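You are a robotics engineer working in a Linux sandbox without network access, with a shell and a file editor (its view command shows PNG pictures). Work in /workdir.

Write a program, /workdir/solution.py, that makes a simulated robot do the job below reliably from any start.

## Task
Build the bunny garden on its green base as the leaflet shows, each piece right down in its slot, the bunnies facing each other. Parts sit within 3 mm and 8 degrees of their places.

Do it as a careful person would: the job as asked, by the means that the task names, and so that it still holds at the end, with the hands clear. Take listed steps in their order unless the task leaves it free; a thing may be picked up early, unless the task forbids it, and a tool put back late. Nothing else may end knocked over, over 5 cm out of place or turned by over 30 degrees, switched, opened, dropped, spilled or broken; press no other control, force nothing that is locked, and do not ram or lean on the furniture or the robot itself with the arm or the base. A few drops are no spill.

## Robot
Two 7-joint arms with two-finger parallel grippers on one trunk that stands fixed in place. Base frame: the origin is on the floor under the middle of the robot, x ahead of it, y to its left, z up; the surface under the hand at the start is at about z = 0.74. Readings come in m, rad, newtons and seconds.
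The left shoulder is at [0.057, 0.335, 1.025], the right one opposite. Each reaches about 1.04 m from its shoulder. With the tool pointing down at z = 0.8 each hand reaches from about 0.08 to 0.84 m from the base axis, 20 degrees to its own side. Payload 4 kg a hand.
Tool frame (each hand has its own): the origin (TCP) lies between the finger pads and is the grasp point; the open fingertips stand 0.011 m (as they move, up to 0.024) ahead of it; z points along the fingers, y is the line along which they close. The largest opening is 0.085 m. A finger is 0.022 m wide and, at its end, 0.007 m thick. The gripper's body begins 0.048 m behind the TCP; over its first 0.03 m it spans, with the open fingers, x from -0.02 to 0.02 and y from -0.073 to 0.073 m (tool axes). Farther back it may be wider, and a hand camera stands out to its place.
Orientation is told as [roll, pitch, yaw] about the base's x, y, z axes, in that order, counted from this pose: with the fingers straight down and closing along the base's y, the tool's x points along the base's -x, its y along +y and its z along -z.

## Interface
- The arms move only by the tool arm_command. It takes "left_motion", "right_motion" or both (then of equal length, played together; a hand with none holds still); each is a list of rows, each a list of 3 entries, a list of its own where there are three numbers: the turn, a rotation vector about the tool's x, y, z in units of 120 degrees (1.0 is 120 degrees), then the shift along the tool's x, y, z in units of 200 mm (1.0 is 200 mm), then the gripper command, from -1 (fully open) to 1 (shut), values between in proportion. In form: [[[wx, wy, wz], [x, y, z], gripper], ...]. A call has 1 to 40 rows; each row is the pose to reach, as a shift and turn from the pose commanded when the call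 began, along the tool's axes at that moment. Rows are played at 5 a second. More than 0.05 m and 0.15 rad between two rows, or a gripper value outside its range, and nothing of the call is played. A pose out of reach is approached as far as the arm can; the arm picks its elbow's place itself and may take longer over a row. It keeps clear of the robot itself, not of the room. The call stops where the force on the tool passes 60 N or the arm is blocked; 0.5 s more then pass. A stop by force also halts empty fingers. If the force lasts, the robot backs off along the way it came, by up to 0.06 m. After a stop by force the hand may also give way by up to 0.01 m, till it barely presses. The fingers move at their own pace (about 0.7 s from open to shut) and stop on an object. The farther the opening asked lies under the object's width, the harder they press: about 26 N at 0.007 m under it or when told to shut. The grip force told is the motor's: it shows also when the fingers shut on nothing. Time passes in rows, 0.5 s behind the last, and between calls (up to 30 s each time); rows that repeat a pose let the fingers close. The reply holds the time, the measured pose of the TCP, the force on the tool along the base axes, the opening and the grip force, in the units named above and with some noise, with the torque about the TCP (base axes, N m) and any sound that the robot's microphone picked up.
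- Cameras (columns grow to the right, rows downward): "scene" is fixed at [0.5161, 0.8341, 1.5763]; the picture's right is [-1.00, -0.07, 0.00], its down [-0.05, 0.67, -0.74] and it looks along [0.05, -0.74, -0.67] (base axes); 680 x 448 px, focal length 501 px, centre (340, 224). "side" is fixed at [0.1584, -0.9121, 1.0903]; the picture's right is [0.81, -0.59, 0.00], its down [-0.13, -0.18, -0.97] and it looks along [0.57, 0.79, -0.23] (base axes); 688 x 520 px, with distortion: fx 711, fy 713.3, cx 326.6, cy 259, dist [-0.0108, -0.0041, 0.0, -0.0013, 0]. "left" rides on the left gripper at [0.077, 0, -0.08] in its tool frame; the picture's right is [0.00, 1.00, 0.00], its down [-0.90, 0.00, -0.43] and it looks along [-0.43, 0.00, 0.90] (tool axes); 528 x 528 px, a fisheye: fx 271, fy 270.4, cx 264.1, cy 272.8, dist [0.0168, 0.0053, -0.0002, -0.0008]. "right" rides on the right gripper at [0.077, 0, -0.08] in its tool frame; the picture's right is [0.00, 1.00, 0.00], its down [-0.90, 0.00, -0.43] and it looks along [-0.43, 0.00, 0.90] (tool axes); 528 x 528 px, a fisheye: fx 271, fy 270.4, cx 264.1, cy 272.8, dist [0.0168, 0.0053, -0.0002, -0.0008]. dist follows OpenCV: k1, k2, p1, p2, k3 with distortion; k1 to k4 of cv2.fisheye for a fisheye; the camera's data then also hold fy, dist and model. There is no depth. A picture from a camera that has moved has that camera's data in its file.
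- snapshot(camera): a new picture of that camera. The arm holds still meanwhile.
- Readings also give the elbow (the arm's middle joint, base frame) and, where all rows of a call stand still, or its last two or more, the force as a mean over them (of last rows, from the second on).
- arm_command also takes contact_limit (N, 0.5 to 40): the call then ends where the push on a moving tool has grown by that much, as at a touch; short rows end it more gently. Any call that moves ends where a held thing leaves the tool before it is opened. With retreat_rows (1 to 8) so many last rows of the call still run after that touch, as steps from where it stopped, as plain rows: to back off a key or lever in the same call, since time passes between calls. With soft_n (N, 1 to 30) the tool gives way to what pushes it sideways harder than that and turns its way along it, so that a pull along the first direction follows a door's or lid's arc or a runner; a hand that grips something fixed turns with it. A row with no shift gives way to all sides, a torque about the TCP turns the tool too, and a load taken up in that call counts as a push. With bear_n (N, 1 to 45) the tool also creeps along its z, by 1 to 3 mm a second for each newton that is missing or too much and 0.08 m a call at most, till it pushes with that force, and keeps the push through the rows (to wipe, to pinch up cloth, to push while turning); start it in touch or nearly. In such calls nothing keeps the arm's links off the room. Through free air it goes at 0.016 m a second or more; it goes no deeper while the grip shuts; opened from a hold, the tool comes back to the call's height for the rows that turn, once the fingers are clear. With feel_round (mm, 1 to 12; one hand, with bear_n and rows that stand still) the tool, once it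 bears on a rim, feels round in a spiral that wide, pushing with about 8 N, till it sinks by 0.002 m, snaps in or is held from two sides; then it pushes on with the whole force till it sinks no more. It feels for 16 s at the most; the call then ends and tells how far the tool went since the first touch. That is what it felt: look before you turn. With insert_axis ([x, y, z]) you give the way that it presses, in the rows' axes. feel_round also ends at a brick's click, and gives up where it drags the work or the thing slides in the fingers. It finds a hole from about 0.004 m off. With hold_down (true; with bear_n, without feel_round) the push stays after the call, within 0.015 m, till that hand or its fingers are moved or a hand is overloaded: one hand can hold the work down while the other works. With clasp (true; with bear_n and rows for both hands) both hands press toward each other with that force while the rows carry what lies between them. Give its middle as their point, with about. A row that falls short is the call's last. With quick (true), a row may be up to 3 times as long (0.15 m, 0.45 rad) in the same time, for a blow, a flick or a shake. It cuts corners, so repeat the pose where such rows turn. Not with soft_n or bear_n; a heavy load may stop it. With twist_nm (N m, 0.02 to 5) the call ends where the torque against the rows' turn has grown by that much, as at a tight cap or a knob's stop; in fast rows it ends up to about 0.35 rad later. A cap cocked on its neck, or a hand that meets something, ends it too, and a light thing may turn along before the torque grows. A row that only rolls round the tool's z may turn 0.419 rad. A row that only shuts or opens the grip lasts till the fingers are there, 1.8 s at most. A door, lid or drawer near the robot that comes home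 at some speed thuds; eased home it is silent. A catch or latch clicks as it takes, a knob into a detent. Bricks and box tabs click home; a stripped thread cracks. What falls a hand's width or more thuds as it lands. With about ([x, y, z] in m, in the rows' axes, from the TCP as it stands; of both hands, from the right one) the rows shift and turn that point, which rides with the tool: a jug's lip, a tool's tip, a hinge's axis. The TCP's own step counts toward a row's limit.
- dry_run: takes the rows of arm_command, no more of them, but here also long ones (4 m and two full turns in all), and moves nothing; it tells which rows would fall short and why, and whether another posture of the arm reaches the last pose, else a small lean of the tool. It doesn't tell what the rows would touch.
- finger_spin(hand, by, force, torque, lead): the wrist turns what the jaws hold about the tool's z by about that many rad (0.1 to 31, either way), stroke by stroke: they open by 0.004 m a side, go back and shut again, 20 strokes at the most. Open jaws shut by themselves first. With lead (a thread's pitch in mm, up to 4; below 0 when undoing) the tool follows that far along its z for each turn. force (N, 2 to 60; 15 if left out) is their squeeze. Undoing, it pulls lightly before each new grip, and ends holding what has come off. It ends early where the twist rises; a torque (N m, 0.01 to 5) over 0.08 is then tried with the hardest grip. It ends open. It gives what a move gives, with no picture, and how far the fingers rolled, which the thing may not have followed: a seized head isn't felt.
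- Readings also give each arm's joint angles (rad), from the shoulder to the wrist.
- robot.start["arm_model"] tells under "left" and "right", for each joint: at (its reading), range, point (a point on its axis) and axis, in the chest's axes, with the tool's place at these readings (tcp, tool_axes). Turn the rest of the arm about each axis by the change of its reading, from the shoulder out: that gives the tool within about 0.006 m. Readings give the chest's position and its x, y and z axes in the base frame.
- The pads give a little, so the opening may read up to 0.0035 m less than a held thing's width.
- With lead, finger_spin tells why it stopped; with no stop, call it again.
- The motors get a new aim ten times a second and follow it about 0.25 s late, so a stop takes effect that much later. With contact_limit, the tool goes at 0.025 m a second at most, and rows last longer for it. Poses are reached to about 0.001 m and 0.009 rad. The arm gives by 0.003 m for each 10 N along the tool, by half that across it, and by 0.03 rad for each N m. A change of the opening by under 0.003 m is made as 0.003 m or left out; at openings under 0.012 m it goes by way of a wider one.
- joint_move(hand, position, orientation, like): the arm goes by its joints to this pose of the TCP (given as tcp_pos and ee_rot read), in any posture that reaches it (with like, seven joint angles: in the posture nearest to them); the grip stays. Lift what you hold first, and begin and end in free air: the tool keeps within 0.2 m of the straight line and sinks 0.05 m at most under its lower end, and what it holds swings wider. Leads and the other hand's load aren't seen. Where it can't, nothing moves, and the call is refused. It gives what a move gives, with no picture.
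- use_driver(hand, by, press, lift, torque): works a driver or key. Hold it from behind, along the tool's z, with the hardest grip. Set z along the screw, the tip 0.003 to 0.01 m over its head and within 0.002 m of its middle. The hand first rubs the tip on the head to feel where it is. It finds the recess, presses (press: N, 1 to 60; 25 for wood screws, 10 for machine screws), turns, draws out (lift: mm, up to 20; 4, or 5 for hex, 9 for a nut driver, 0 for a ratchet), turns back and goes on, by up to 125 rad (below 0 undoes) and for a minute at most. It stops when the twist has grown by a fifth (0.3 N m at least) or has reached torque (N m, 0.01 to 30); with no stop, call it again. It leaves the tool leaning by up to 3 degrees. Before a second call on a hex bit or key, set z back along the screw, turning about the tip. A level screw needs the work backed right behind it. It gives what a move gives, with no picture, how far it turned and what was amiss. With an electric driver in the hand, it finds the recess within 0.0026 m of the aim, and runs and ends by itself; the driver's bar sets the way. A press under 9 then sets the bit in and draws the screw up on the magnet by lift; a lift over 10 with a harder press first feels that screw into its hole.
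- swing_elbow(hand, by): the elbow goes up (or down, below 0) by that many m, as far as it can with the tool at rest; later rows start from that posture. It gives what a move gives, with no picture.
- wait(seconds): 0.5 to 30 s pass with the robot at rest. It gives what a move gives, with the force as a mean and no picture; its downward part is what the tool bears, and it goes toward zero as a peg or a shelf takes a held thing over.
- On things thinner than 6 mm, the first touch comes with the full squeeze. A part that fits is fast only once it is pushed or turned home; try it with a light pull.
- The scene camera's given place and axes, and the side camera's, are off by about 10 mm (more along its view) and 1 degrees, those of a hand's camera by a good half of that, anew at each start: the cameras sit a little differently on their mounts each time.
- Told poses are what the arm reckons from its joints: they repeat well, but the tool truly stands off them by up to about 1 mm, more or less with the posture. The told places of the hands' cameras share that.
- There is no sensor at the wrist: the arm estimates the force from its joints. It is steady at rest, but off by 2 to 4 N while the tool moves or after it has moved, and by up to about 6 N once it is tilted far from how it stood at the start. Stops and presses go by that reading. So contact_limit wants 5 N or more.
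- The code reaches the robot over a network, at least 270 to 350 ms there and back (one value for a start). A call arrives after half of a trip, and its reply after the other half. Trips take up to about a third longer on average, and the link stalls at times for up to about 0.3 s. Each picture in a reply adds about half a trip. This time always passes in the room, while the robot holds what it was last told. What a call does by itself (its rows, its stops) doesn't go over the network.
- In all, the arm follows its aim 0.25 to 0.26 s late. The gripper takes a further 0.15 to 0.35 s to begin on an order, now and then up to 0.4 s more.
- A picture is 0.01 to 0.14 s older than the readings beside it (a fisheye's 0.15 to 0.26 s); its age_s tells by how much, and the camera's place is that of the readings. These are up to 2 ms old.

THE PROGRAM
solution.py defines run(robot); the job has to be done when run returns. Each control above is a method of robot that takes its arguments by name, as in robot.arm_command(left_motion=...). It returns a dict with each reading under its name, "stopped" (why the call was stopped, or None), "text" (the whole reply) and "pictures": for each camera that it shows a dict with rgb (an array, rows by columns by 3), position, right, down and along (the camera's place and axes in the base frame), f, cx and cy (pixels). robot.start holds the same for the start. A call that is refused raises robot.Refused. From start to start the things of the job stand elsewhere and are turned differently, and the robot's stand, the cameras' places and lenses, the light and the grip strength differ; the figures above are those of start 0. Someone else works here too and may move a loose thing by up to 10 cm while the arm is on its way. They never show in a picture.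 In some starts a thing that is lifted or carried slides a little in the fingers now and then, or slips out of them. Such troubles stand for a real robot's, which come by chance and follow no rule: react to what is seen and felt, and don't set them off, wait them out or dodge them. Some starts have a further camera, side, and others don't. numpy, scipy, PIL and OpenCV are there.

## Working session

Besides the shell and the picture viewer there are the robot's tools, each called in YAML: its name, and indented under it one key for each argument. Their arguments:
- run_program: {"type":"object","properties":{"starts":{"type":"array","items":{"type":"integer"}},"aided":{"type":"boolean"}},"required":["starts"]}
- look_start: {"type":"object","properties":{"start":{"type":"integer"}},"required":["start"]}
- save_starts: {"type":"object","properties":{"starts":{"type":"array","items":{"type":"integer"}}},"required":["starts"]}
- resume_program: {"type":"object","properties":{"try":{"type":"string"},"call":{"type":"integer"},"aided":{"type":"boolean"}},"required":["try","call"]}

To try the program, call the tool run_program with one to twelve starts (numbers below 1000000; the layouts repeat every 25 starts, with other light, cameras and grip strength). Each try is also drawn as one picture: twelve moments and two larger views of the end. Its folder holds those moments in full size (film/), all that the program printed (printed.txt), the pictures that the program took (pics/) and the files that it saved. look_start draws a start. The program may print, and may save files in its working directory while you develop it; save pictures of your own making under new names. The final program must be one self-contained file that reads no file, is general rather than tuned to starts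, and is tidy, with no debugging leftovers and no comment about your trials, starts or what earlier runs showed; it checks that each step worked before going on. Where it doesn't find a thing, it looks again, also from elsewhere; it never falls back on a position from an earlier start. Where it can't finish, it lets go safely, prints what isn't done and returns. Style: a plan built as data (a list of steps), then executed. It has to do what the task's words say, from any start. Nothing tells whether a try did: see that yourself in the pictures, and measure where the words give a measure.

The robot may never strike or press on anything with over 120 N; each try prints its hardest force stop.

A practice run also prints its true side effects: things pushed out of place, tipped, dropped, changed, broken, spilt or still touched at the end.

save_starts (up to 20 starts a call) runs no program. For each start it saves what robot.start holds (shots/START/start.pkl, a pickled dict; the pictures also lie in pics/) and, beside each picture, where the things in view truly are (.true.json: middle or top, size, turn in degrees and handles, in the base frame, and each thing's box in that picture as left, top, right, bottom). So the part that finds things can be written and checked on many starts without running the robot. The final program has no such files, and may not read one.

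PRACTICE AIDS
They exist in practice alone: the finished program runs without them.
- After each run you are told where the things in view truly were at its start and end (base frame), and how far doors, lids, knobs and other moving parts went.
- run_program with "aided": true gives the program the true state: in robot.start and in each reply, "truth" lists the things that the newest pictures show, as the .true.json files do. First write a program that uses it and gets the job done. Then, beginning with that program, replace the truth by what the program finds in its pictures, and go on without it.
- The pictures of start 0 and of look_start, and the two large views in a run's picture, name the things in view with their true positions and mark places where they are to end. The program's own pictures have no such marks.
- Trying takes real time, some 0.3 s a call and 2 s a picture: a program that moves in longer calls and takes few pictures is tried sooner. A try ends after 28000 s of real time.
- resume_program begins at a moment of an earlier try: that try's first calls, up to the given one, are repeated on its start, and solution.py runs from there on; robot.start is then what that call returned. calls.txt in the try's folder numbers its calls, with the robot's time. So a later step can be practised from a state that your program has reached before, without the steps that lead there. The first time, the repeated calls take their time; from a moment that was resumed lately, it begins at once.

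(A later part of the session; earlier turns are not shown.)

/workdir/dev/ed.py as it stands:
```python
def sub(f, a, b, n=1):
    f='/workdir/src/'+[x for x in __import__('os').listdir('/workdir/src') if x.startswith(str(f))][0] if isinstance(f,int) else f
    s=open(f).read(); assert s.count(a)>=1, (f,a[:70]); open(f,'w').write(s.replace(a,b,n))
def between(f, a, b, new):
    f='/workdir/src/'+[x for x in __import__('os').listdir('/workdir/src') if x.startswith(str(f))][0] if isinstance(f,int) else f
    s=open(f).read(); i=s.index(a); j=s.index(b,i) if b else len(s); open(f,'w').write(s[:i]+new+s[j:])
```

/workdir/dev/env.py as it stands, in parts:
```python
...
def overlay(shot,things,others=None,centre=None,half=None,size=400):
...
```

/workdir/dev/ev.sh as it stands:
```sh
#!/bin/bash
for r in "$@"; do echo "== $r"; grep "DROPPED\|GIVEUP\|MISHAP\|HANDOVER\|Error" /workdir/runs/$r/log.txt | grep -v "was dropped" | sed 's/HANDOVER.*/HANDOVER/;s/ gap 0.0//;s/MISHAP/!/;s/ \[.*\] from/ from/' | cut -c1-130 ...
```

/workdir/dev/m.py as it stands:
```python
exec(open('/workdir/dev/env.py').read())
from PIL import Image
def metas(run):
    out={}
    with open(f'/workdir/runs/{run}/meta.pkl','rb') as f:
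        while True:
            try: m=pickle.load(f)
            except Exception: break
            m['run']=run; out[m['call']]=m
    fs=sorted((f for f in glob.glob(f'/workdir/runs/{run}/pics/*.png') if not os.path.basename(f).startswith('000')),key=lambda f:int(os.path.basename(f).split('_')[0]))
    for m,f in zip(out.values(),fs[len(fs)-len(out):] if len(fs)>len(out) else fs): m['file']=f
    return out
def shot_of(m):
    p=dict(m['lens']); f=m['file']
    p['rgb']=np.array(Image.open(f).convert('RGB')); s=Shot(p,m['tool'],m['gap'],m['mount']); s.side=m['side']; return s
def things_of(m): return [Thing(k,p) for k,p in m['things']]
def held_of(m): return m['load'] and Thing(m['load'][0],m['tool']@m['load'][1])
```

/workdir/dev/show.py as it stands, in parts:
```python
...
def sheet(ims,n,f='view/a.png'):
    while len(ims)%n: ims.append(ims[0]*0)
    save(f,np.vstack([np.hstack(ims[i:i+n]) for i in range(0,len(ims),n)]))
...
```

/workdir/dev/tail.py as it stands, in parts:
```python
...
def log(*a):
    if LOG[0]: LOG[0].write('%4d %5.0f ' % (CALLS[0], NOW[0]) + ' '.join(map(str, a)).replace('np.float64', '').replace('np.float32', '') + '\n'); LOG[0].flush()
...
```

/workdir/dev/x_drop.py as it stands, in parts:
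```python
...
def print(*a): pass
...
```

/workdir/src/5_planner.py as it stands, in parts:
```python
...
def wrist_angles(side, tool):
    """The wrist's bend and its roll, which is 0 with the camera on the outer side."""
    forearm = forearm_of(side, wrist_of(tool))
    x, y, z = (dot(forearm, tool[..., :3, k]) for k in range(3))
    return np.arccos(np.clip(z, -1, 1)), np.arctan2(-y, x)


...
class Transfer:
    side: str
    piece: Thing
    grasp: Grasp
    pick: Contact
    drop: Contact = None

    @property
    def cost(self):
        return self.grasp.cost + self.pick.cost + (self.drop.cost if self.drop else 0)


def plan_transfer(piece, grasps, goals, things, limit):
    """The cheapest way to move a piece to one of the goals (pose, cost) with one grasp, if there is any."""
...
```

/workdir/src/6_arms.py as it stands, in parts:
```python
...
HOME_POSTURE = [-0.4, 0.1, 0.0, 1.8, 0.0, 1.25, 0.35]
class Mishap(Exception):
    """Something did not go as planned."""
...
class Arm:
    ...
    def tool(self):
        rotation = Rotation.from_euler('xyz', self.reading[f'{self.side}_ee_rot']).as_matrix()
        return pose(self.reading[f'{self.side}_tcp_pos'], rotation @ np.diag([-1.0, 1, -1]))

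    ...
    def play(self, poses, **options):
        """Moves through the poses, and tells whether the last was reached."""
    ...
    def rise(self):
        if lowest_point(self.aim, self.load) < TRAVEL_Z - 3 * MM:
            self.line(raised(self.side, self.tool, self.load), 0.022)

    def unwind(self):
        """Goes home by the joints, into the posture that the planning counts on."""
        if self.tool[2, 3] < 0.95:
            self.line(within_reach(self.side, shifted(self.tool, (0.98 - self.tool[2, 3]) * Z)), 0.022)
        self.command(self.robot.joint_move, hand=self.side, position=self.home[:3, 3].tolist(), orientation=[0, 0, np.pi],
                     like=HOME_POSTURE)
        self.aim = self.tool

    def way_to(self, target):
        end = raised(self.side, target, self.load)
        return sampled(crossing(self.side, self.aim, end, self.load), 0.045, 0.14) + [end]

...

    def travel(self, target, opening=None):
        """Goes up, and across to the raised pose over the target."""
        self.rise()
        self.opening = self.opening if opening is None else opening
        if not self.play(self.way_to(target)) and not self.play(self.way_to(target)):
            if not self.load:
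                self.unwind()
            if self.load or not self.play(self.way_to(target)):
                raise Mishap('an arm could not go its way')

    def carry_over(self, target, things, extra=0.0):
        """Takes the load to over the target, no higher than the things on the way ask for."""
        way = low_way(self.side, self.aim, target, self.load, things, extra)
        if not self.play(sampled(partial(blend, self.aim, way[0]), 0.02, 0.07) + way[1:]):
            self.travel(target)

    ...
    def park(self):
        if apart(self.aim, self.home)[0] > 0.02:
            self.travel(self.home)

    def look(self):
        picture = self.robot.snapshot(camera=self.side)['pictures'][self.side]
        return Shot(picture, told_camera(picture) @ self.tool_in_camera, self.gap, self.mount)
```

```bash
cd /workdir && cat > /tmp/v.py <<'E'
exec(open('/workdir/dev/m.py').read())
for run,a,b in (('020_start25',190,330),('020_start31',400,530)):
    M=metas(run); last=None
    for c,m in M.items():
        q=np.array(m['q'])
        if a<c<b and m['side']=='left' and (last is None or np.abs(q-last).max()>.15): print(run,c,q,np.round(wrist_angles('left',m['tool']),2),m['tool'][:3,3].round(2),m['tool'][:3,2].round(2)); last=q
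E
python3 /tmp/v.py; dev/ev.sh 020_start31 | cut -c1-300;  grep -c joint_move runs/020_*/calls.txt
```

```text
020_start25 191 [ 0.393  0.894 -0.091  1.267 -0.471  0.908  1.571] [0.85 1.34] [ 0.57 -0.06  0.84] [-0.07 -0.44 -0.9 ]
020_start25 214 [ 1.588  0.667  1.152  2.265  0.935 -0.513  2.861] [0.6  1.92] [ 0.47 -0.01  0.91] [ 0.62 -0.36 -0.7 ]
020_start25 240 [ 1.702  1.007  1.463  2.096  1.34  -0.616 -0.058] [ 0.74 -0.07] [ 0.52 -0.01  0.91] [ 0.69 -0.19 -0.7 ]
020_start25 274 [ 0.473  0.833  1.332  2.215  1.695 -1.682 -2.597] [0.55 0.12] [0.48 0.26 0.91] [ 0.35 -0.62 -0.7 ]
020_start25 296 [ 1.838  0.646  1.154  2.004  2.74  -0.497 -1.611] [0.91 0.12] [ 0.4  -0.01  0.91] [ 0.5  -0.01 -0.87]
020_start25 319 [ 0.211  0.923  0.73   1.051  2.318 -1.468 -1.068] [1.27 1.58] [0.67 0.3  0.91] [ 0.   -0.27 -0.96]
020_start31 427 [ 1.281  0.478  0.253  2.128  2.028  0.307 -0.426] [ 0.74 -0.1 ] [ 0.41 -0.09  0.91] [ 0.61 -0.36 -0.71]
020_start31 497 [ 1.695  1.955  2.562  2.115  1.503 -1.831 -0.892] [ 1.07 -0.31] [ 0.41 -0.01  0.91] [ 0.71 -0.01 -0.71]
020_start31 521 [ 0.389  0.99   1.182  1.251  2.059 -1.616 -0.803] [1.2  1.62] [0.63 0.32 0.91] [-0.01 -0.25 -0.97]
== 020_start31
 122 ! green tree the beige bunny is not where it was; 263 ! beige bunny the beige bunny is not where it was; 282 ! beige bunny the beige bunny does not lie in the fingers as it should; 321 ! beige bunny the beige bunny is not where it was; 340 ! beige bunny the beige bunny slipped out of the finger
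runs/020_start25/calls.txt:2
runs/020_start31/calls.txt:2
runs/020_start32/calls.txt:2
runs/020_start35/calls.txt:2
runs/020_start36/calls.txt:2
runs/020_start39/calls.txt:3
runs/020_start45/calls.txt:2
runs/020_start49/calls.txt:2
```

```bash
cd /workdir && cat > /tmp/e.py <<'E'
exec(open('/workdir/dev/ed.py').read())
sub(6,'''    @property
    def grasp(self):''','''    @property
    def joints(self):
        return np.array(self.reading[f'{self.side}_joint angles'])

    @property
    def grasp(self):''')
between(6,"    def travel(self","    def carry_over",'''    def travel(self, target, opening=None):
        """Goes up and across to over the target; by way of home if the arm falls short or its wrist bends backward."""
        self.rise()
        self.opening = self.opening if opening is None else opening
        if not (self.play(self.way_to(target)) or self.play(self.way_to(target))) or self.joints[5] < -0.7:
            self.play(self.way_to(self.home))
            self.unwind()
            if not self.play(self.way_to(target)):
                raise Mishap('an arm could not go its way')

''')
sub(6,'''            self.travel(self.home)
''','''            self.travel(self.home)
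            log('     parked', self.side, self.joints)  # DEV
            if np.abs(self.joints - HOME_POSTURE).max() > 0.8:
                self.unwind()
''')
sub(6,'''        if self.tool[2, 3] < 0.95:
''','''        log('UNWIND', self.side, self.joints)  # DEV
        if self.tool[2, 3] < 0.95:
''')
E
python3 /tmp/e.py; dev/ev.sh 020_start32 020_start31 020_start39 020_start49 | cut -c1-900; cat dev/lg.sh
```

```text
== 020_start32
 39 ! door wall the beige bunny is not where it was; 135 ! green tree a hand met something on its way down; 156 HANDOVER; 197 ! pink tree the roof is not where it was; 289 ! black bunny the black bunny turned in the fingers; 291 ! laying a piece down the black bunny turned in the fingers; 350 ! beige bunny the carrot is not where it was; 388 ! beige bunny no beige bunny was found; 399 ! beige bunny the beige bunny slipped out of the fingers; 654 ! carrot 2 the carrot does not go into its slot;
== 020_start31
 122 ! green tree the beige bunny is not where it was; 263 ! beige bunny the beige bunny is not where it was; 282 ! beige bunny the beige bunny does not lie in the fingers as it should; 321 ! beige bunny the beige bunny is not where it was; 340 ! beige bunny the beige bunny slipped out of the fingers x2; 445 ! beige bunny the beige bunny does not lie in the fingers as it should; 468 ! beige bunny the beige bunny turned in the fingers; 531 ! back left fence an arm could not go its way; 534 ! laying a piece down an arm could not go its way x67; 735 ! letting go an arm could not go its way;
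== 020_start39
 258 ! beige bunny the beige bunny is not where it was; 364 ! left fence the pink tree is not where it was;
== 020_start49
 96 ! roof the roof slipped out of the fingers;
#!/bin/bash
# lg.sh run from to [extra grep -v pattern]
cut -c1-${W:-210} /workdir/runs/$1/log.txt | grep -v "joints allow" | awk -v a=$2 -v b=$3 '$1>=a && $1<=b' | grep -v "${4:-zzzz}"
```

```bash
cd /workdir && W=200 dev/lg.sh 020_start32 36 50 "shot\|refit"; W=200 dev/lg.sh 020_start32 118 157 "shot\|refit"; echo; dev/lg.sh 020_start32 190 208 "shot\|refit"; echo;  dev/lg.sh 020_start32 275 400 "shot\|refit\|board\|settle\|doubt \[\]"
```

```text
  36   111    grip 5.9 [ 0.4  0.2 -0.1]
  37   113 DROP door wall 0.0 at [0.57  0.026 0.75 ] tilt 0 open 15 back
  39   118    doubt [('beige bunny', (0.11), 139)]
  39   118 MISHAP door wall the beige bunny is not where it was
  48   134 scene lacks {} seated ................
  48   134 DROP door wall 0.0 at [0.57  0.026 0.75 ] tilt 0 open 15 back
  50   146    doubt []
  50   146    held 0.85 202 [ 0.8  0.3 -0. ] [-0.   0.5  0.2] | vs truth [-0.9 -0.1 -0.1] y-0 t1/0
  50   146    view (array([ 0.  , -0.17,  0.11]), array([0.9, 0.2]), 45)
 120   286    board 0.72 2876 [0.  0.1 0. ]
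 120   286    placed 0.68 1003 [ 0.7 -0.6  1. ] 0.4 | vs truth [ 0.4  0.2 -0.2] y-0 t0/0
 122   300 PICK green tree left cost 0.0 w6 tip [ 1.  0. 85.] lean 8 | pick 0.0 at [0.677 0.243 0.743] tilt 0 open 20 back q [1.2 1.4] r 0.634 | drop 0.0 q [ 1.2 -0.6] r 0.668
 124   304    doubt []
 126   306    seen 0.81 234 [-0.1  0.4 -0. ] [-0.1  0.4 -0.5] | vs truth [-0.6  0.4  0.1] y-0 t0/0
 129   312    grip 5.9 [-0.4 -0.8  0.2]
 130   314 DROP green tree 0.0 at [0.692 0.045 0.75 ] tilt 0 open 15 back
 132   318    doubt []
 132   318    held 0.1 130 [ 0.  -0.2 -0. ] [ 0.   0.  -0.1] | vs truth [  6.2 -10.6  23.3] y2 t0/11
 132   318    view (array([-0.04, -0.16,  0.09]), array([ 0.7, -0.7]), 45)
 135   325    ~ touch [0.7, -0.3, 0.9]
 135   325 MISHAP green tree a hand met something on its way down
 138   336    ~ touch [-0.1, 0.0, 1.2]
 148   352 scene lacks {} seated XXX.............
 148   352 PICK green tree left cost 3.5 w40 tip [0. 1. 4.] lean 82 | pick 2.1 at [0.595 0.158 0.747] tilt 75 open 52 back q [0.9 0.7] r 0.577 | drop 2.1 q [0.9 0.7] r 0.577
 150   379    doubt []
 152   384    seen 0.58 705 [0.2 0.3 0.1] [ 0.3 -0.3  0.2] | vs truth [-1.1 -0.4  0.7] y-8 t75/75
 155   391    grip 39.9 [0.7 0.7 0.6]
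 156   393 HANDOVER [ 0.606 -0.335  0.929] [ -3.   0. 109.] [ 0.51 -0.37 -0.78] [ 0.1   0.85 -0.51] [0.8 0.4] [1.6 2. ]

 191   468    seen 0.69 250 [-0.2 -0.5 -0. ] [ 0.1  0.1 -0.2] | vs truth [-0.4 -0.1  0.6] y-0 t0/0
 194   474    grip 5.9 [0.3 0.2 0.1]
 195   476 DROP pink tree 0.2 at [0.692 0.045 0.751] tilt 0 open 15 back
 197   479    doubt [('roof', (0.16), 445)]
 197   479 MISHAP pink tree the roof is not where it was
 205   492 scene lacks {} seated XX.X............
 205   492 DROP pink tree 0.2 at [0.692 0.045 0.751] tilt 0 open 15 back
 207   503    doubt []
 207   503    held 0.85 231 [-0.1  0.1  0.8] [ 0.2 -0.9  0.4] | vs truth [-1.2 -1.   1. ] y-1 t1/2
 207   503    view (array([-0.16, -0.04,  0.04]), array([0.7, 1.1]), 45)

 279   649    placed 0.84 90 [-0.   0.1  0.5] 0.6 
 280   654 PICK black bunny right cost 3.5 w44 tip [ 0. -1.  5.] lean 8 | pick 0.0 at [ 0.611 -0.167  0.749] tilt 0 open 56 back q [1.1 0.5] r 0.617 | drop 3.0 q [0.9 2.3] r 0.591
 282   656    doubt [('door', (0.22), 61)]
 284   662    seen 0.6 360 [-0.4  0.3 -0.1] [ 0.4  0.1 -2.3] | vs truth [-1. -0. -0.] y1 t0/0
 287   668    grip 44.1 [ 0.3 -0.8  1. ]
 288   670    ~ right ['stopped in row 4 (right hand): the held thing left the tool; the commanded pose is now the measured one']
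 289   671    ~ short right [ 3.1 -0.7  5.8] 0.4 [0.197, 0.962, -0.133, 1.138, 0.066, 1.166, -0.393] [1.18 0.55] 0.619
 289   671 MISHAP black bunny the black bunny turned in the fingers
 291   676 MISHAP laying a piece down the black bunny turned in the fingers
 293   681    ~ touch [1.7, 0.5, -0.8]
 304   700 scene lacks {} seated XXXXXX..........
 304   700 PICK black bunny right cost 2.8 w44 tip [ 0. -1.  5.] lean 8 | pick 0.3 at [ 0.574 -0.385  0.74 ] tilt 0 open 56 back q [ 0.7 -1.1] r 0.512 | drop 2.1 q [ 0.9 -0.8] r 0.591
 308   710    seen 0.74 367 [ 0.2 -0.7  0.1] [-0.5  0.3 -1.3] | vs truth [-0.5 -0.7 -0.1] y1 t1/0
 311   717    grip 44.1 [ 0.6 -0.2  0.8]
 312   718 DROP black bunny 2.1 at [ 0.577 -0.005  0.749] tilt 0 open 53 back
 314   724    held 0.49 377 [ 0.1 -0.3  0.2] [-0.1 -0.1 -0. ] | vs truth [ 0.1 -0.2  0.2] y1 t1/1
 314   724    view (array([-0.21, -0.06,  0.12]), array([ 1.3, -0.3]), 45)
 318   737    held 0.53 132 [ 0.7 -0.3 -0.3] [-0.   0.4 -0. ] | vs truth [-0.4  0.1  0.6] y1 t0/0
 318   737    at [ 1.1 -0.3 23.2] [-0.4 -0.1  0.2] h 23.0..23.3 rise 6.9
 322   745    ~ touch [0.4, 0.9, 0.9]
 324   745    held 0.57 98 [-0.1 -0.3  0.1] [-0.2  0.1 -0.1] | vs truth [ 0.1 -0.1  0.2] y0 t0/0
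 324   745    at [-0.4  0.1  8. ] [-0.   0.1 -0.1] h 7.9..8.0 rise 6.8
 328   752    loose | vs truth [-0.2  0.1  0.2] y1 t0/0
 333   766    PRESS [-0.3 -0.6  0.4] 173 39.9
 339   772    placed 0.6 217 [-0.3  0.3 -0. ] 0.8 | vs truth [-0.7  0.3 -0.2] y1 t0/0
 340   779 PICK beige bunny right cost 3.0 w44 tip [0. 1. 5.] lean 8 | pick 0.0 at [ 0.68  -0.141  0.753] tilt 2 open 56 back q [1.3 0.7] r 0.680 | drop 2.6 q [1.2 2.1] r 0.685
 342   784    doubt [('beige bunny', (0.22), 171)]
 344   789    seen 0.24 284 [ 1.4  1.6 -0. ] [-0.  -0.1 -1.2] | vs truth [-0.5 -1.2  4.1] y-0 t2/0
 347   796    grip 44.1 [-0.7  0.3  0.3]
 348   797 DROP beige bunny 2.6 at [ 0.694 -0.035  0.75 ] tilt 0 open 53 back
 350   801    doubt [('carrot', (0.01), 170)]
 350   801 MISHAP beige bunny the carrot is not where it was
 359   815 scene lacks {'carrot': 1} seated XXXXXXX.........
 388   870 scene lacks {} seated XXXXXXX.........
 388   870 MISHAP beige bunny no beige bunny was found
 396   888 scene lacks {} seated XXXXXXX.........
 397   898 PICK beige bunny right cost 6.4 w44 tip [0. 7. 4.] lean 0 | pick 1.7 at [0.418 0.088 0.77 ] tilt 39 open 56 back q [ 1.8 -2.3] r 0.709 | drop 3.7 q [ 1.4 -1. ] r 0.706
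 398   905    ~ right ['heard: thud']
 399   907 MISHAP beige bunny the beige bunny slipped out of the fingers
 400   914    ~ short right [5.9 1.5 3.7] 0.4 [-0.15, 0.216, 0.264, 1.658, -0.052, 1.274, 0.426] [ 1.3  -0.07] 0.498
```

```bash
cd /workdir && W=190 dev/lg.sh 020_start31 255 500 "shot\|refit\|board\|settle\|doubt \[\]\|view\|touch\|scene"; cat > /tmp/v.py <<'E'
exec(open('/workdir/dev/m.py').read())
ims=[]
for run,cs in (('020_start32',(42,44,342,344)),('020_start31',(263,282,321,445))):
    M=metas(run)
    for c in cs:
        c=min(k for k in M if k>=c); th=things_of(M[c]); p=([t for t in th if t.kind=='beige bunny'] or [held_of(M[c])])[0]
        ims.append(overlay(shot_of(M[c]),[p],th+[p],p.middle,0.05,350))
sheet(ims,4)
E
python3 /tmp/v.py
```

```text
 258   555    placed 0.7 217 [ 0.2 -0.  -0.3] 1.0 | vs truth [-0.2 -0.3 -0.2] y1 t0/0
 259   559 PICK beige bunny right cost 9.3 w44 tip [ 0. -1. 12.] lean 135 | pick 0.1 at [ 0.709 -0.221  0.757] tilt 107 open 56 back q [1.1 1.7] r 0.664 | drop 8.8 q [1.5 0.1] r 0.629
 263   575    seen 0.0 215 [-0.6  1.   0.1] [-1.  -1.1  1.2] | vs truth [-0.1 -0.4 -1.8] y5 t108/103
 263   575 MISHAP beige bunny the beige bunny is not where it was
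 272   589 PICK beige bunny right cost 9.5 w44 tip [ 0. -2. 18.] lean 150 | pick 0.3 at [ 0.709 -0.22   0.757] tilt 103 open 56 back q [1.1 1.2] r 0.646 | drop 9.1 q [ 1.7 -0.6] r 0.661
 276   609    seen 0.0 208 [-0.1  0.8  0.1] [-0.7 -1.7  1.1] | vs truth [-1.1  0.6 -0.1] y1 t104/103
 279   615    grip 44.0 [-0.   0.8  0.3]
 280   617 DROP beige bunny 9.1 at [ 0.588 -0.496  0.756] tilt 103 open 53 back
 282   623    held 0.0 200 [-0. -0.  0.] [ 0.  0. -0.] | vs truth [ 1.8  5.1 20.4] y-1 t103/123
 282   623 MISHAP beige bunny the beige bunny does not lie in the fingers as it should
 295   651 PICK beige bunny right cost 7.7 w28 tip [12.  0.  2.] lean 0 | pick 0.5 at [ 0.694 -0.194  0.74 ] tilt 0 open 40 back q [1.1 1.2] r 0.656 | drop 5.7 q [0.9 0. ] r 0.567
 297   665    doubt [('pink tree', (0.06), 85)]
 299   671    seen 0.51 269 [0.1 0.1 0.1] [0.1 0.  0.5] | vs truth [-0.8 -0.6  0.3] y1 t0/0
 302   676    grip 28.0 [-0.1  0.1 -0.2]
 303   678 DROP beige bunny 5.7 at [ 0.588 -0.496  0.74 ] tilt 0 open 37 back
 305   683    held 0.41 197 [-0.3  0.3  0.1] [ 0.  -0.2 -0.2] | vs truth [-0.2 -0.1  1.3] y0 t1/3
 309   692    held 0.42 329 [-0.2  0.2  0.5] [ 0.1  0.4 -0.2] | vs truth [ 0.5 -0.3  0.4] y0 t1/3
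 316   702    placed 0.69 324 [ 0.3 -0.5  0.2] 0.7 | vs truth [-0.6 -0.5  0.1] y1 t0/0
 317   710 PICK beige bunny right cost 2.5 w44 tip [0. 0. 4.] lean 0 | pick 0.0 at [ 0.588 -0.496  0.74 ] tilt 0 open 56 back q [0.9 1.6] r 0.557 | drop 2.1 q [ 1.  -0.6] r 0.615
 321   719    seen 0.0 300 [0. 0. 0.] [-0. -0. -0.] | vs truth [56.4 12.5  0.1] y2 t0/0
 321   719 MISHAP beige bunny the beige bunny is not where it was
 330   732 PICK beige bunny right cost 2.6 w44 tip [0. 1. 5.] lean 8 | pick 0.1 at [ 0.531 -0.51   0.741] tilt 0 open 56 back q [0.8 1.4] r 0.524 | drop 2.1 q [ 1.2 -0.6] r 0.642
 334   746    seen 0.61 315 [0.4 0.3 0.1] [-0.2  0.2  0.4] | vs truth [-0.2 -0.3  0.6] y1 t0/0
 337   752    grip 44.0 [0.  0.2 0.1]
 338   754 DROP beige bunny 2.1 at [ 0.58 -0.01  0.75] tilt 0 open 53 back
 339   759    ~ right ['heard: thud', 'stopped in row 22 (right hand): the held thing left the tool; the commanded pose is now the measured one']
 340   760 MISHAP beige bunny the beige bunny slipped out of the fingers
 348   772 PICK beige bunny right cost 15.7 w12 tip [-26.   3.   6.] lean 90 | pick 1.1 at [ 0.668 -0.192  0.757] tilt 103 open 24 back q [ 1.6 -1.6] r 0.714 | drop 9.4 q [ 0.9 -0.1] r 0.544
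 352   794    seen 0.5 371 [ 0.7 -1.1  0.1] [-0.5  1.1 -1.2] | vs truth [-0.3 -1.5 -0.2] y4 t104/103
 355   800    grip 12.8 [ 0.3 -0.5 -0.5]
 356   802 DROP beige bunny 9.4 at [ 0.588 -0.496  0.756] tilt 103 open 21 back
 358   807    held 0.48 426 [ 1.6 -0.2 -0.1] [0.  0.9 0.2] | vs truth [-0.6 -0.6  0.6] y0 t103/102
 362   821    held 0.46 552 [-0.  -0.2  0.1] [ 0.1 -0.2  0.2] | vs truth [-0.2 -0.5  0.3] y-1 t103/102
 369   830    placed 0.5 387 [0.1 0.2 1.1] 2.5 | vs truth [ 0.3 -0.2 -0.1] y1 t105/103
 370   837 PICK beige bunny right cost 9.2 w44 tip [ 0. -1. 12.] lean 45 | pick 0.9 at [ 0.588 -0.496  0.757] tilt 105 open 56 back q [ 1.4 -2.3] r 0.650 | drop 5.5 q [0.9 1. ] r 0.553
 374   851    seen 0.47 388 [-0.1 -0.5 -0.1] [0.  0.3 0.4] | vs truth [ 0.2 -0.8 -0.2] y1 t105/103
 377   857    grip 44.0 [-0.2 -0.2  0.3]
 378   858 DROP beige bunny 5.5 at [ 0.588 -0.496  0.74 ] tilt 0 open 53 back
 380   865    held 0.43 360 [1.  0.7 0.8] [-0.4  1.   0. ] | vs truth [-1.5  0.2  0.6] y1 t1/1
 384   875    held 0.44 475 [-0.3  0.7  0.2] [-0.4  0.1  0. ] | vs truth [-0.9  0.2  1.1] y1 t0/2
 391   885    placed 0.64 391 [ 0.2 -0.4  0.3] 0.8 | vs truth [-0.9 -0.4  0.3] y0 t0/0
 392   892 PICK beige bunny right cost 2.5 w44 tip [0. 0. 4.] lean 0 | pick 0.0 at [ 0.588 -0.496  0.74 ] tilt 0 open 56 back q [ 0.9 -1. ] r 0.555 | drop 2.1 q [ 1.  -0.6] r 0.615
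 396   904    seen 0.57 301 [ 0.3 -0.3  0. ] [-0.3  0.2  0.7] | vs truth [-0.6 -0.7  0.3] y1 t0/0
 399   910    grip 44.0 [ 0.1 -0.1  0.4]
 400   912 DROP beige bunny 2.1 at [ 0.58 -0.01  0.75] tilt 0 open 53 back
 401   913    ~ right ['stopped in row 4 (right hand): the held thing left the tool; the commanded pose is now the measured one']
 402   914 MISHAP beige bunny the beige bunny slipped out of the fingers
 411   927 PICK beige bunny right cost 5.2 w28 tip [-5.  0.  9.] lean 30 | pick 0.9 at [ 0.566 -0.486  0.74 ] tilt 0 open 40 back q [0.8 2.3] r 0.448 | drop 3.4 q [0.8 2. ] r 0.499
 415   939    seen 0.5 205 [0.2 0.5 0.1] [ 0.1 -0.  -1.2] | vs truth [-0.2  0.4  0.3] y-1 t0/0
 418   945    grip 28.0 [ 0.4 -0.   0.8]
 419   946 DROP beige bunny 3.4 at [ 0.58 -0.01  0.75] tilt 0 open 37 back
 421   953    held 0.71 127 [0.9 0.4 0.6] [-0.2  7.8 -0.1] | vs truth [-3.2 -0.2  1.6] y-0 t8/1
 421   953 DROP beige bunny 5.9 at [ 0.604 -0.204  0.74 ] tilt 0 open 37 back
 423   960    held 0.45 126 [ 0.  -0.1  0.3] [ 0.1  0.2 -0.1] | vs truth [-2.9  1.7  1. ] y-1 t0/8
 427   976    held 0.38 204 [-0.1  0.2  0.1] [-0.   0.1 -0.1] | vs truth [-2.9  0.8  0.6] y-0 t1/8
 434   986    placed 0.67 267 [ 1.4 -1.   0.1] 0.0 | vs truth [ 0.4 -1.   0.1] y0 t0/0
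 435   996 PICK beige bunny right cost 2.5 w44 tip [0. 0. 4.] lean 0 | pick 0.0 at [ 0.605 -0.205  0.74 ] tilt 0 open 56 back q [ 0.9 -0.5] r 0.562 | drop 2.1 q [ 1.  -0.6] r 0.615
 439  1005    seen 0.53 296 [-0.3 -0.2  0.1] [-0.3  0.2  0.3] | vs truth [ 0.1 -1.2  0.2] y0 t0/0
 442  1011    grip 44.0 [-0.1  0.1  0.3]
 443  1013 DROP beige bunny 2.1 at [ 0.58 -0.01  0.75] tilt 0 open 53 back
 445  1017    held 0.02 265 [ 0.2 -0.   0.1] [ 0.  0. -0.] | vs truth [ 0.  -1.2  7.2] y-0 t0/0
 445  1017 MISHAP beige bunny the beige bunny does not lie in the fingers as it should
 459  1047 PICK beige bunny right cost 2.5 w44 tip [0. 0. 4.] lean 0 | pick 0.0 at [ 0.605 -0.204  0.74 ] tilt 0 open 56 back q [ 0.9 -0.5] r 0.563 | drop 2.1 q [ 1.  -0.6] r 0.615
 463  1062    seen 0.55 299 [0.3 0.2 0.1] [0.2 0.  0.3] | vs truth [ 0.2 -0.3  0.4] y0 t0/0
 466  1068    grip 44.0 [ 0.5 -0.5  0.6]
 467  1070    ~ right ['stopped in row 4 (right hand): the held thing left the tool; the commanded pose is now the measured one']
 468  1071    ~ short right [1.7 1.1 5.7] 0.2 [0.178, 0.866, -0.086, 1.379, 0.08, 0.909, 0.766] [ 0.95 -0.51] 0.568
 468  1071 MISHAP beige bunny the beige bunny turned in the fingers
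 469  1074    ~ short right [-1.5 -0.3 -6. ] 0.3 [0.321, 0.754, 0.171, 1.367, -0.133, 1.031, -0.127] [1.09 0.5 ] 0.578
 483  1102 PICK beige bunny right cost 2.5 w44 tip [0. 0. 4.] lean 0 | pick 0.1 at [ 0.605 -0.201  0.74 ] tilt 0 open 56 back q [0.9 0.7] r 0.564 | drop 2.1 q [ 1.  -0.6] r 0.615
 487  1115    seen 0.51 297 [0.5 0.1 0.1] [ 0.1  0.1 -0.1] | vs truth [-0.6 -0.   0.2] y1 t1/0
 490  1121    grip 44.0 [ 0.5  0.6 -0.4]
 491  1123 DROP beige bunny 2.1 at [ 0.58 -0.01  0.75] tilt 0 open 53 back
 493  1128    held 0.17 265 [-0.7  0.2 -0.5] [-0.2 -0.5  0.3] | vs truth [ 0.2 -0.8  0.7] y0 t1/1
 497  1141    held 0.33 333 [-0.6  0.2 -0.5] [-0.1 -0.3  0.3] | vs truth [-0.6 -0.4  0.7] y1 t1/0
 497  1141    at [-0.2  0.9 24.7] [ 0.6 -0.  -0.5] h 24.5..24.9 rise 7.3
```

View /workdir/view/a.png

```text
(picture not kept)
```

```bash
cd /workdir && cat src/3_vision.py
```

```text
# ---------------------------------------------------------------- pictures

# Hue (degrees), saturation and brightness (the table's is 1): each rises over the first pair and falls over the second.
ANY = (-2, -1, 998, 999)
COLOURS = {
    'lawn': ((70, 85, 130, 145), (.10, .20, .75, .9), (.1, .2, 9, 10)),
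    'green': ((68, 90, 160, 175), (.25, .42, 9, 10), (.05, .12, 9, 10)),
    'soil': ((2, 10, 30, 38), (.15, .25, .65, .8), (.3, .45, 9, 10)),
    'red': ((-22, -12, 14, 22), (.25, .42, 9, 10), (.1, .2, 9, 10)),
    'pink': ((-65, -48, 3, 18), (.05, .13, .7, .85), (.15, .3, 9, 10)),
    'blue': ((170, 185, 225, 240), (.12, .25, 9, 10), (.12, .25, 9, 10)),
    'purple': ((240, 255, 300, 320), (.08, .17, 9, 10), (.04, .1, 9, 10)),
    'band': (ANY, (-2, -1, .2, .35), (.1, .2, 9, 10)),
    'orange': ((10, 18, 40, 48), (.55, .72, 9, 10), (.2, .4, 9, 10)),
    'wood': ((18, 28, 52, 66), (.08, .17, .8, .95), (.1, .25, 9, 10)),
    'beige': ((23, 27, 32, 34), (.12, .22, .68, .82), (.5, .8, 9, 10)),
    'black': (ANY, ANY, (-2, -1, .38, .62)),
    'white': (ANY, (-2, -1, .19, .29), (.3, .5, 9, 10)),
    'paper': (ANY, (-2, -1, .1, .2), (.95, 1.15, 9, 10)),
    'table': (ANY, (-2, -1, .1, .17), (.45, .6, 9, 10)),
}
WOOD_HUE = 35.3
ALIKE = {'wood': ('beige',), 'black': ('table',), 'green': ('lawn',), 'lawn': ('green',),
         'white': ('paper', 'table', 'wood'), 'band': ('table', 'wood')}
MISTAKEN_FOR = {'beige': ('orange', 'soil'), 'wood': ('beige', 'orange'), 'pink': ('red',)}


def look_up(image, pixels):
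    grid = pixels.reshape(-1, pixels.shape[-2], 2).astype(np.float32)
    values = cv2.remap(image, grid, None, cv2.INTER_LINEAR, borderMode=cv2.BORDER_REPLICATE)
    return values.reshape(pixels.shape[:-1] + image.shape[2:])


def told_camera(picture):
    axes = np.stack([picture['right'], picture['down'], picture['along']], axis=1)
    return pose(picture['position'], Rotation.from_matrix(axes).as_matrix())


def cast(origin, points, things):
    """Along the line of sight to each point: how much nearer the first thing is, its colour and its index."""
    rays = unit(points - origin)
    nearest, colours, owners = np.full(len(rays), 9.0), np.full(len(rays), 'table', 'U6'), np.full(len(rays), -1)
    for index, thing in enumerate(things):
        offset = thing.middle - origin
        near = np.flatnonzero(rays @ offset > np.sqrt(max(offset @ offset - thing.shape.radius ** 2, 0)))
        local = carry(inverse(thing.pose), origin), rays[near] @ thing.pose[:3, :3]
        for solid in thing.shape.solids if len(near) else ():
            distance = solid.entry(*local)
            first = distance < nearest[near]
            hit = near[first]
            nearest[hit], colours[hit], owners[hit] = distance[first], solid.colour, index
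    return np.linalg.norm(points - origin, axis=1) - nearest, colours, owners


class Shot:
    """A picture of a hand camera; mount is the true camera's pose in the frame of the told one."""

    def __init__(self, picture, tool, gap, mount):
        self.lens, self.told = picture, told_camera(picture)
        self.tool, self.camera = tool, self.told @ mount
        self.hand = Thing('hand', tool, Shape(hand_shape(round(gap / MM)).solids[:9]))
        self.maps = {}
        rgb = np.asarray(picture['rgb'], np.float32)
        self.image = cv2.GaussianBlur(rgb / self.table_colour(rgb), (0, 0), 0.6)

    def table_colour(self, rgb):
        grid = np.mgrid[0.5:0.85:0.01, -0.55:0.55:0.01, TABLE_Z:TABLE_Z + 0.5].reshape(3, -1).T
        pixels = self.project(grid)
        colours = look_up(rgb, pixels)[self.in_view(pixels)]
        grey = colours[(np.ptp(colours, axis=1) < 0.18 * colours.max(1)) & (colours.min(1) > 60) & (colours.max(1) < 250)]
        return np.median(grey, axis=0) if len(grey) > 40 else np.float32([160, 160, 160])

    def project(self, points):
        local = (points - self.camera[:3, 3]) @ self.camera[:3, :3]
        across = np.maximum(np.hypot(local[..., 0], local[..., 1]), 1e-9)
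        angle = np.minimum(np.arctan2(across, local[..., 2]), 1.5)
        scale = angle * np.polyval([*self.lens['dist'][::-1], 1], angle ** 2) / across
        return local[..., :2] * scale[..., None] * (self.lens['f'], self.lens['fy']) + (self.lens['cx'], self.lens['cy'])

    def gradient(self, points):
        """Pixels per metre that the points move along each axis."""
        return (self.project(points[..., None, :] + np.eye(3) * 1e-5) - self.project(points)[..., None, :]) / 1e-5

    def in_view(self, pixels):
        rows, columns = self.lens['rgb'].shape[:2]
        radius = np.hypot(pixels[..., 0] - self.lens['cx'], pixels[..., 1] - self.lens['cy'])
        return (radius < 1.07 * self.lens['f']) & np.all((pixels > 4) & (pixels < (columns - 5, rows - 5)), axis=-1)

    def likeness(self, colour):
        """How well each pixel fits a colour, from 0 to 1."""
        if colour not in self.maps:
            hue, saturation, value = cv2.split(cv2.cvtColor(self.image, cv2.COLOR_RGB2HSV))
            windows = COLOURS[colour]
            if colour == 'beige':
                wood = (self.likeness('wood') > 0.9) * ramp(hue, 31, 33) * ramp(hue, 46, 42) * ramp(saturation, 0.5, 0.42)
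                hue = hue - cv2.blur(wood * (hue - WOOD_HUE), (91, 91)) / (cv2.blur(wood, (91, 91)) + 0.03)
            if windows[0] != ANY:
                middle = np.mean(windows[0])
                hue = (hue - middle + 180) % 360 + middle - 180
            fits = [ramp(v, a, b) * ramp(v, d, c) for v, (a, b, c, d) in zip((hue, saturation, value), windows)]
            self.maps[colour] = np.prod(fits, axis=0).astype(np.float32)
        return self.maps[colour]

    def move(self, correction):
        self.camera, self.tool = correction @ self.camera, correction @ self.tool
        self.hand.pose = self.tool

    def cover(self, things, colours=None):
        """The pixels that these things take up, or those in which they show one of these colours."""
        mask = np.zeros(self.image.shape[:2], np.uint8)
        parts = [(thing.kind in FIXTURES, carry(thing.pose, solid.wires), solid.colour)
                 for thing in things for solid in thing.shape.solids]
        parts.sort(key=lambda part: (part[0], -part[1][:, 2].max() if part[0] else np.linalg.norm(part[1].mean(0) - self.camera[:3, 3])))
        for _, wires, colour in reversed(parts):
            pixels = self.project(wires).round().astype(np.int32)
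            cv2.fillConvexPoly(mask, cv2.convexHull(pixels), int(colours is None or colour in colours))
        return cv2.dilate(mask, np.ones((7, 7), np.uint8))

    def stains(self, colour, things):
        """How much each pixel has a colour that no known thing accounts for; white has to stand out from the table."""
        values = self.likeness(colour) * (1 - self.cover(things, (colour, *MISTAKEN_FOR.get(colour, ()), 'paper')))
        if colour == 'white':
            covered, brightness = self.cover(things), self.image.mean(-1)
            bare = values * self.unblocked * (1 - covered)
            table = cv2.blur(bare * brightness, (131, 131)) / (cv2.blur(bare, (131, 131)) + 1e-6)
            values *= np.maximum(cv2.erode(covered, np.ones((11, 11), np.uint8)), ramp(brightness - table, 0.06, 0.2))
        return values

    @cached_property
    def image_with_beige(self):
        return np.dstack([self.image, 0.2 * cv2.GaussianBlur(self.likeness('beige'), (0, 0), 0.8)])

    @cached_property
    def unblocked(self):
        pixels = np.indices(self.image.shape[:2])[::-1].transpose(1, 2, 0)
        return (self.in_view(pixels) & (self.cover([self.hand]) == 0)).astype(np.float32)


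class Outline:
    """The edges of a thing that a shot should show, as points with outward normals a pixel or half a millimetre long."""

    def __init__(self, shot, thing, others):
        place, stretch, first, second, colour, mark = thing.shape.edges
        sight = unit(carry(inverse(thing.pose), shot.camera[:3, 3]) - place)
        facing = np.stack([dot(first, sight), dot(second, sight)])
        rim = ~mark & (facing[0] * facing[1] < 0)
        crease = ~mark & (facing.min(0) > 0.15) & (dot(first, second) < 0.3)
        keep = rim | crease | mark & (facing[0] > 0.2)
        across = np.cross(stretch, sight)[keep]
        outward = unit(across) * np.sign(dot(across, np.where(mark[:, None], second, first + second)[keep]))[:, None]
        points, outward = carry(thing.pose, place[keep]), outward @ thing.pose[:3, :3].T
        finest = np.linalg.norm(points - shot.camera[:3, 3], axis=1) / shot.lens['f']
        pixel = np.maximum(finest, 0.5 * MM)
        nudge = outward * pixel[:, None]
        probes = np.vstack([points, points - 1.5 * nudge, points + 1.5 * nudge, points - 4 * nudge, points + 4 * nudge])
        cover, seen, owner = (part.reshape(5, -1) for part in cast(shot.camera[:3, 3], probes, [thing, shot.hand, *others]))
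        colour, rim, mark = colour[keep], rim[keep], mark[keep]
        clear = (cover[0] < 1.5 * MM) & ~((seen == 'hand') & (cover > 0)).any(0) & shot.in_view(shot.project(points))
        clear &= mark | (owner[1] == 0) & (seen[1] == colour) & ~(rim & (owner[2] == 0) & (seen[2] == colour))
        clear &= ~((colour == 'black') & (seen[2] == 'hand')) & ~((colour == 'beige') & (owner[2] == 0))
        alike = np.array([out == own or out in ALIKE.get(own, ()) for own, out in zip(colour, seen[2])], bool)
        self.shot, self.points, self.colours = shot, points[clear], colour[clear]
        self.image = shot.image_with_beige if 'beige' in colour else shot.image
        self.distinct, self.leeway = (mark | ~alike)[clear], np.hypot(1.1, 0.8 * MM / pixel[clear])
        self.weights = (np.linalg.norm(across, axis=1) / pixel * np.where(rim & ~alike | mark, 1, 0.5))[clear]
        self.pixels, self.slopes = shot.project(self.points), shot.gradient(self.points)
        normals, zoom = unit(np.einsum('ni,nij->nj', outward[clear], self.slopes)), (pixel / finest)[clear, None]
        self.normals, self.pulls = normals * zoom, np.einsum('nij,nj->ni', self.slopes, normals) / zoom

    def evidence(self, pixels, width):
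        """How much the picture looks like these edges at the pixels (places by points by 2), from 0 to 1."""
        inner, outer = pixels - width * self.normals, pixels + width * self.normals
        step = np.linalg.norm(look_up(self.image, outer) - look_up(self.image, inner), axis=-1)
        score = step ** 2 / (step ** 2 + 0.12 ** 2)
        for colour in np.unique(self.colours):
            chosen, likeness = self.colours == colour, self.shot.likeness(colour)
            inside = look_up(likeness, inner[:, chosen])
            if colour == 'beige':
                inside = np.maximum(inside, 0.6 * look_up(self.shot.likeness('wood'), inner[:, chosen]))
            score[:, chosen] *= 1 - 0.85 * self.distinct[chosen] * look_up(likeness, outer[:, chosen])
            if colour == 'black':
                dark, light = (look_up(self.image, side[:, chosen]).max(-1) + 0.03 for side in (inner, outer))
                score[:, chosen] = np.maximum(score[:, chosen], 0.7 * ramp(light / dark, 1.15, 1.6))
            score[:, chosen] *= inside
        return score

    def offsets(self, span):
        """How far out along its normal each edge is found, in pixels, and how clearly."""
        steps = np.arange(-span, span + 0.1, 0.5)
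        pixels = self.pixels + steps[:, None, None] * self.normals
        slope = np.linalg.norm(look_up(self.image, pixels + 0.7 * self.normals)
                               - look_up(self.image, pixels - 0.7 * self.normals), axis=-1)
        peak = (slope[1:-1] >= slope[:-2]) & (slope[1:-1] > slope[2:])
        clarity = (self.evidence(pixels, 1.8) * ramp(slope, 0.02, 0.08))[1:-1] * peak
        best = (clarity * np.exp(-(steps[1:-1, None] / span) ** 2)).argmax(0)
        column = np.arange(len(best))
        before, at, after = (slope[best + k, column] for k in range(3))
        fine = np.clip(0.25 * (before - after) / np.minimum(before - 2 * at + after, -1e-6), -0.25, 0.25)
        return steps[best + 1] + fine, clarity[best, column]


@dataclass
class Fit:
    pose: np.ndarray
    support: float
    length: float
    information: np.ndarray

    @property
    def merit(self):
        return self.support * self.length / (self.length + 100)


def outlines_of(thing, shots, others):
    others = [other for other in others if other is not thing]
    outlines = [Outline(shot, thing, others) for shot in shots]
    return [outline for outline in outlines if len(outline.points) > 3]


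def belief(shift, turn, axes=np.eye(3), pivot=np.zeros(3)):
    """The information matrix for these spreads (mm, degrees) along and about the axes, at a pivot off the middle."""
    spread = np.r_[np.ones(3) * shift * MM, np.ones(3) * turn * DEG]
    frame = np.block([[axes, np.zeros((3, 3))], [np.cross(pivot, axes.T).T, axes]])
    return frame @ np.diag(spread ** -2.0) @ frame.T


def refine(thing, shots, others, prior, spans=(6, 3, 2), anchor=None):
    """Fits the thing's pose to the edges in the shots; the prior holds it to the anchor pose."""
    trial = Thing(thing.kind, thing.pose, thing.shape)
    anchor = Thing(thing.kind, thing.pose if anchor is None else anchor, thing.shape)
    others = [other for other in others if other is not thing]
    for span in spans:
        outlines = outlines_of(trial, shots, others)
        if not outlines:
            return Fit(trial.pose, 0.0, 0.0, prior)
        found, clarity = np.hstack([outline.offsets(span) for outline in outlines])
        weights = np.hstack([outline.weights for outline in outlines])
        pull = np.vstack([outline.pulls for outline in outlines])
        rows = np.c_[pull, np.cross(np.vstack([outline.points for outline in outlines]) - trial.middle, pull)]
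        drift = np.r_[trial.middle - anchor.middle, spin_of(trial.pose[:3, :3] @ anchor.pose[:3, :3].T)]
        step = np.zeros(6)
        for scale in np.geomspace(span / 2, max(span / 6, 0.45), 5):
            trust = 0.5 * weights * clarity / (1 + ((found - rows @ step) / scale) ** 2) ** 2
            information = rows.T * trust @ rows + prior
            step = np.linalg.solve(information, rows.T @ (trust * found) - prior @ drift)
        trial.pose = shifted(turned(trial.pose, step[3:], trial.middle), step[:3])
    agreement = clarity * np.exp(-((found - rows @ step) / np.hstack([outline.leeway for outline in outlines])) ** 2)
    main = np.hstack([outline.colours for outline in outlines]) == thing.shape.solids[0].colour
    support = min(weights @ agreement / weights.sum(), 1.3 * (weights * main) @ agreement / (weights @ main + 1e-6))
    return Fit(trial.pose, support, weights.sum(), information)


def shift_grid(level, upward, step):
    axes = [np.arange(-round(span / step), round(span / step) + 1) * step * MM for span in (level, level, upward)]
    return np.stack(np.meshgrid(*axes), axis=-1).reshape(-1, 3)


def search(kind, poses, shifts, shots, others, width=2.2):
    """For each pose the shift at which the thing's outline fits best; the best first."""
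    ranked = []
    for start in poses:
        total, length = np.zeros(len(shifts)), 20.0
        for outline in outlines_of(Thing(kind, start), shots, others):
            pixels = outline.pixels + (shifts @ outline.slopes).swapaxes(0, 1)
            total += outline.evidence(pixels, width) @ outline.weights
            length += outline.weights.sum()
        ranked.append((total.max() / length, shifted(start, shifts[total.argmax()])))
    return sorted(ranked, key=lambda entry: -entry[0])
```

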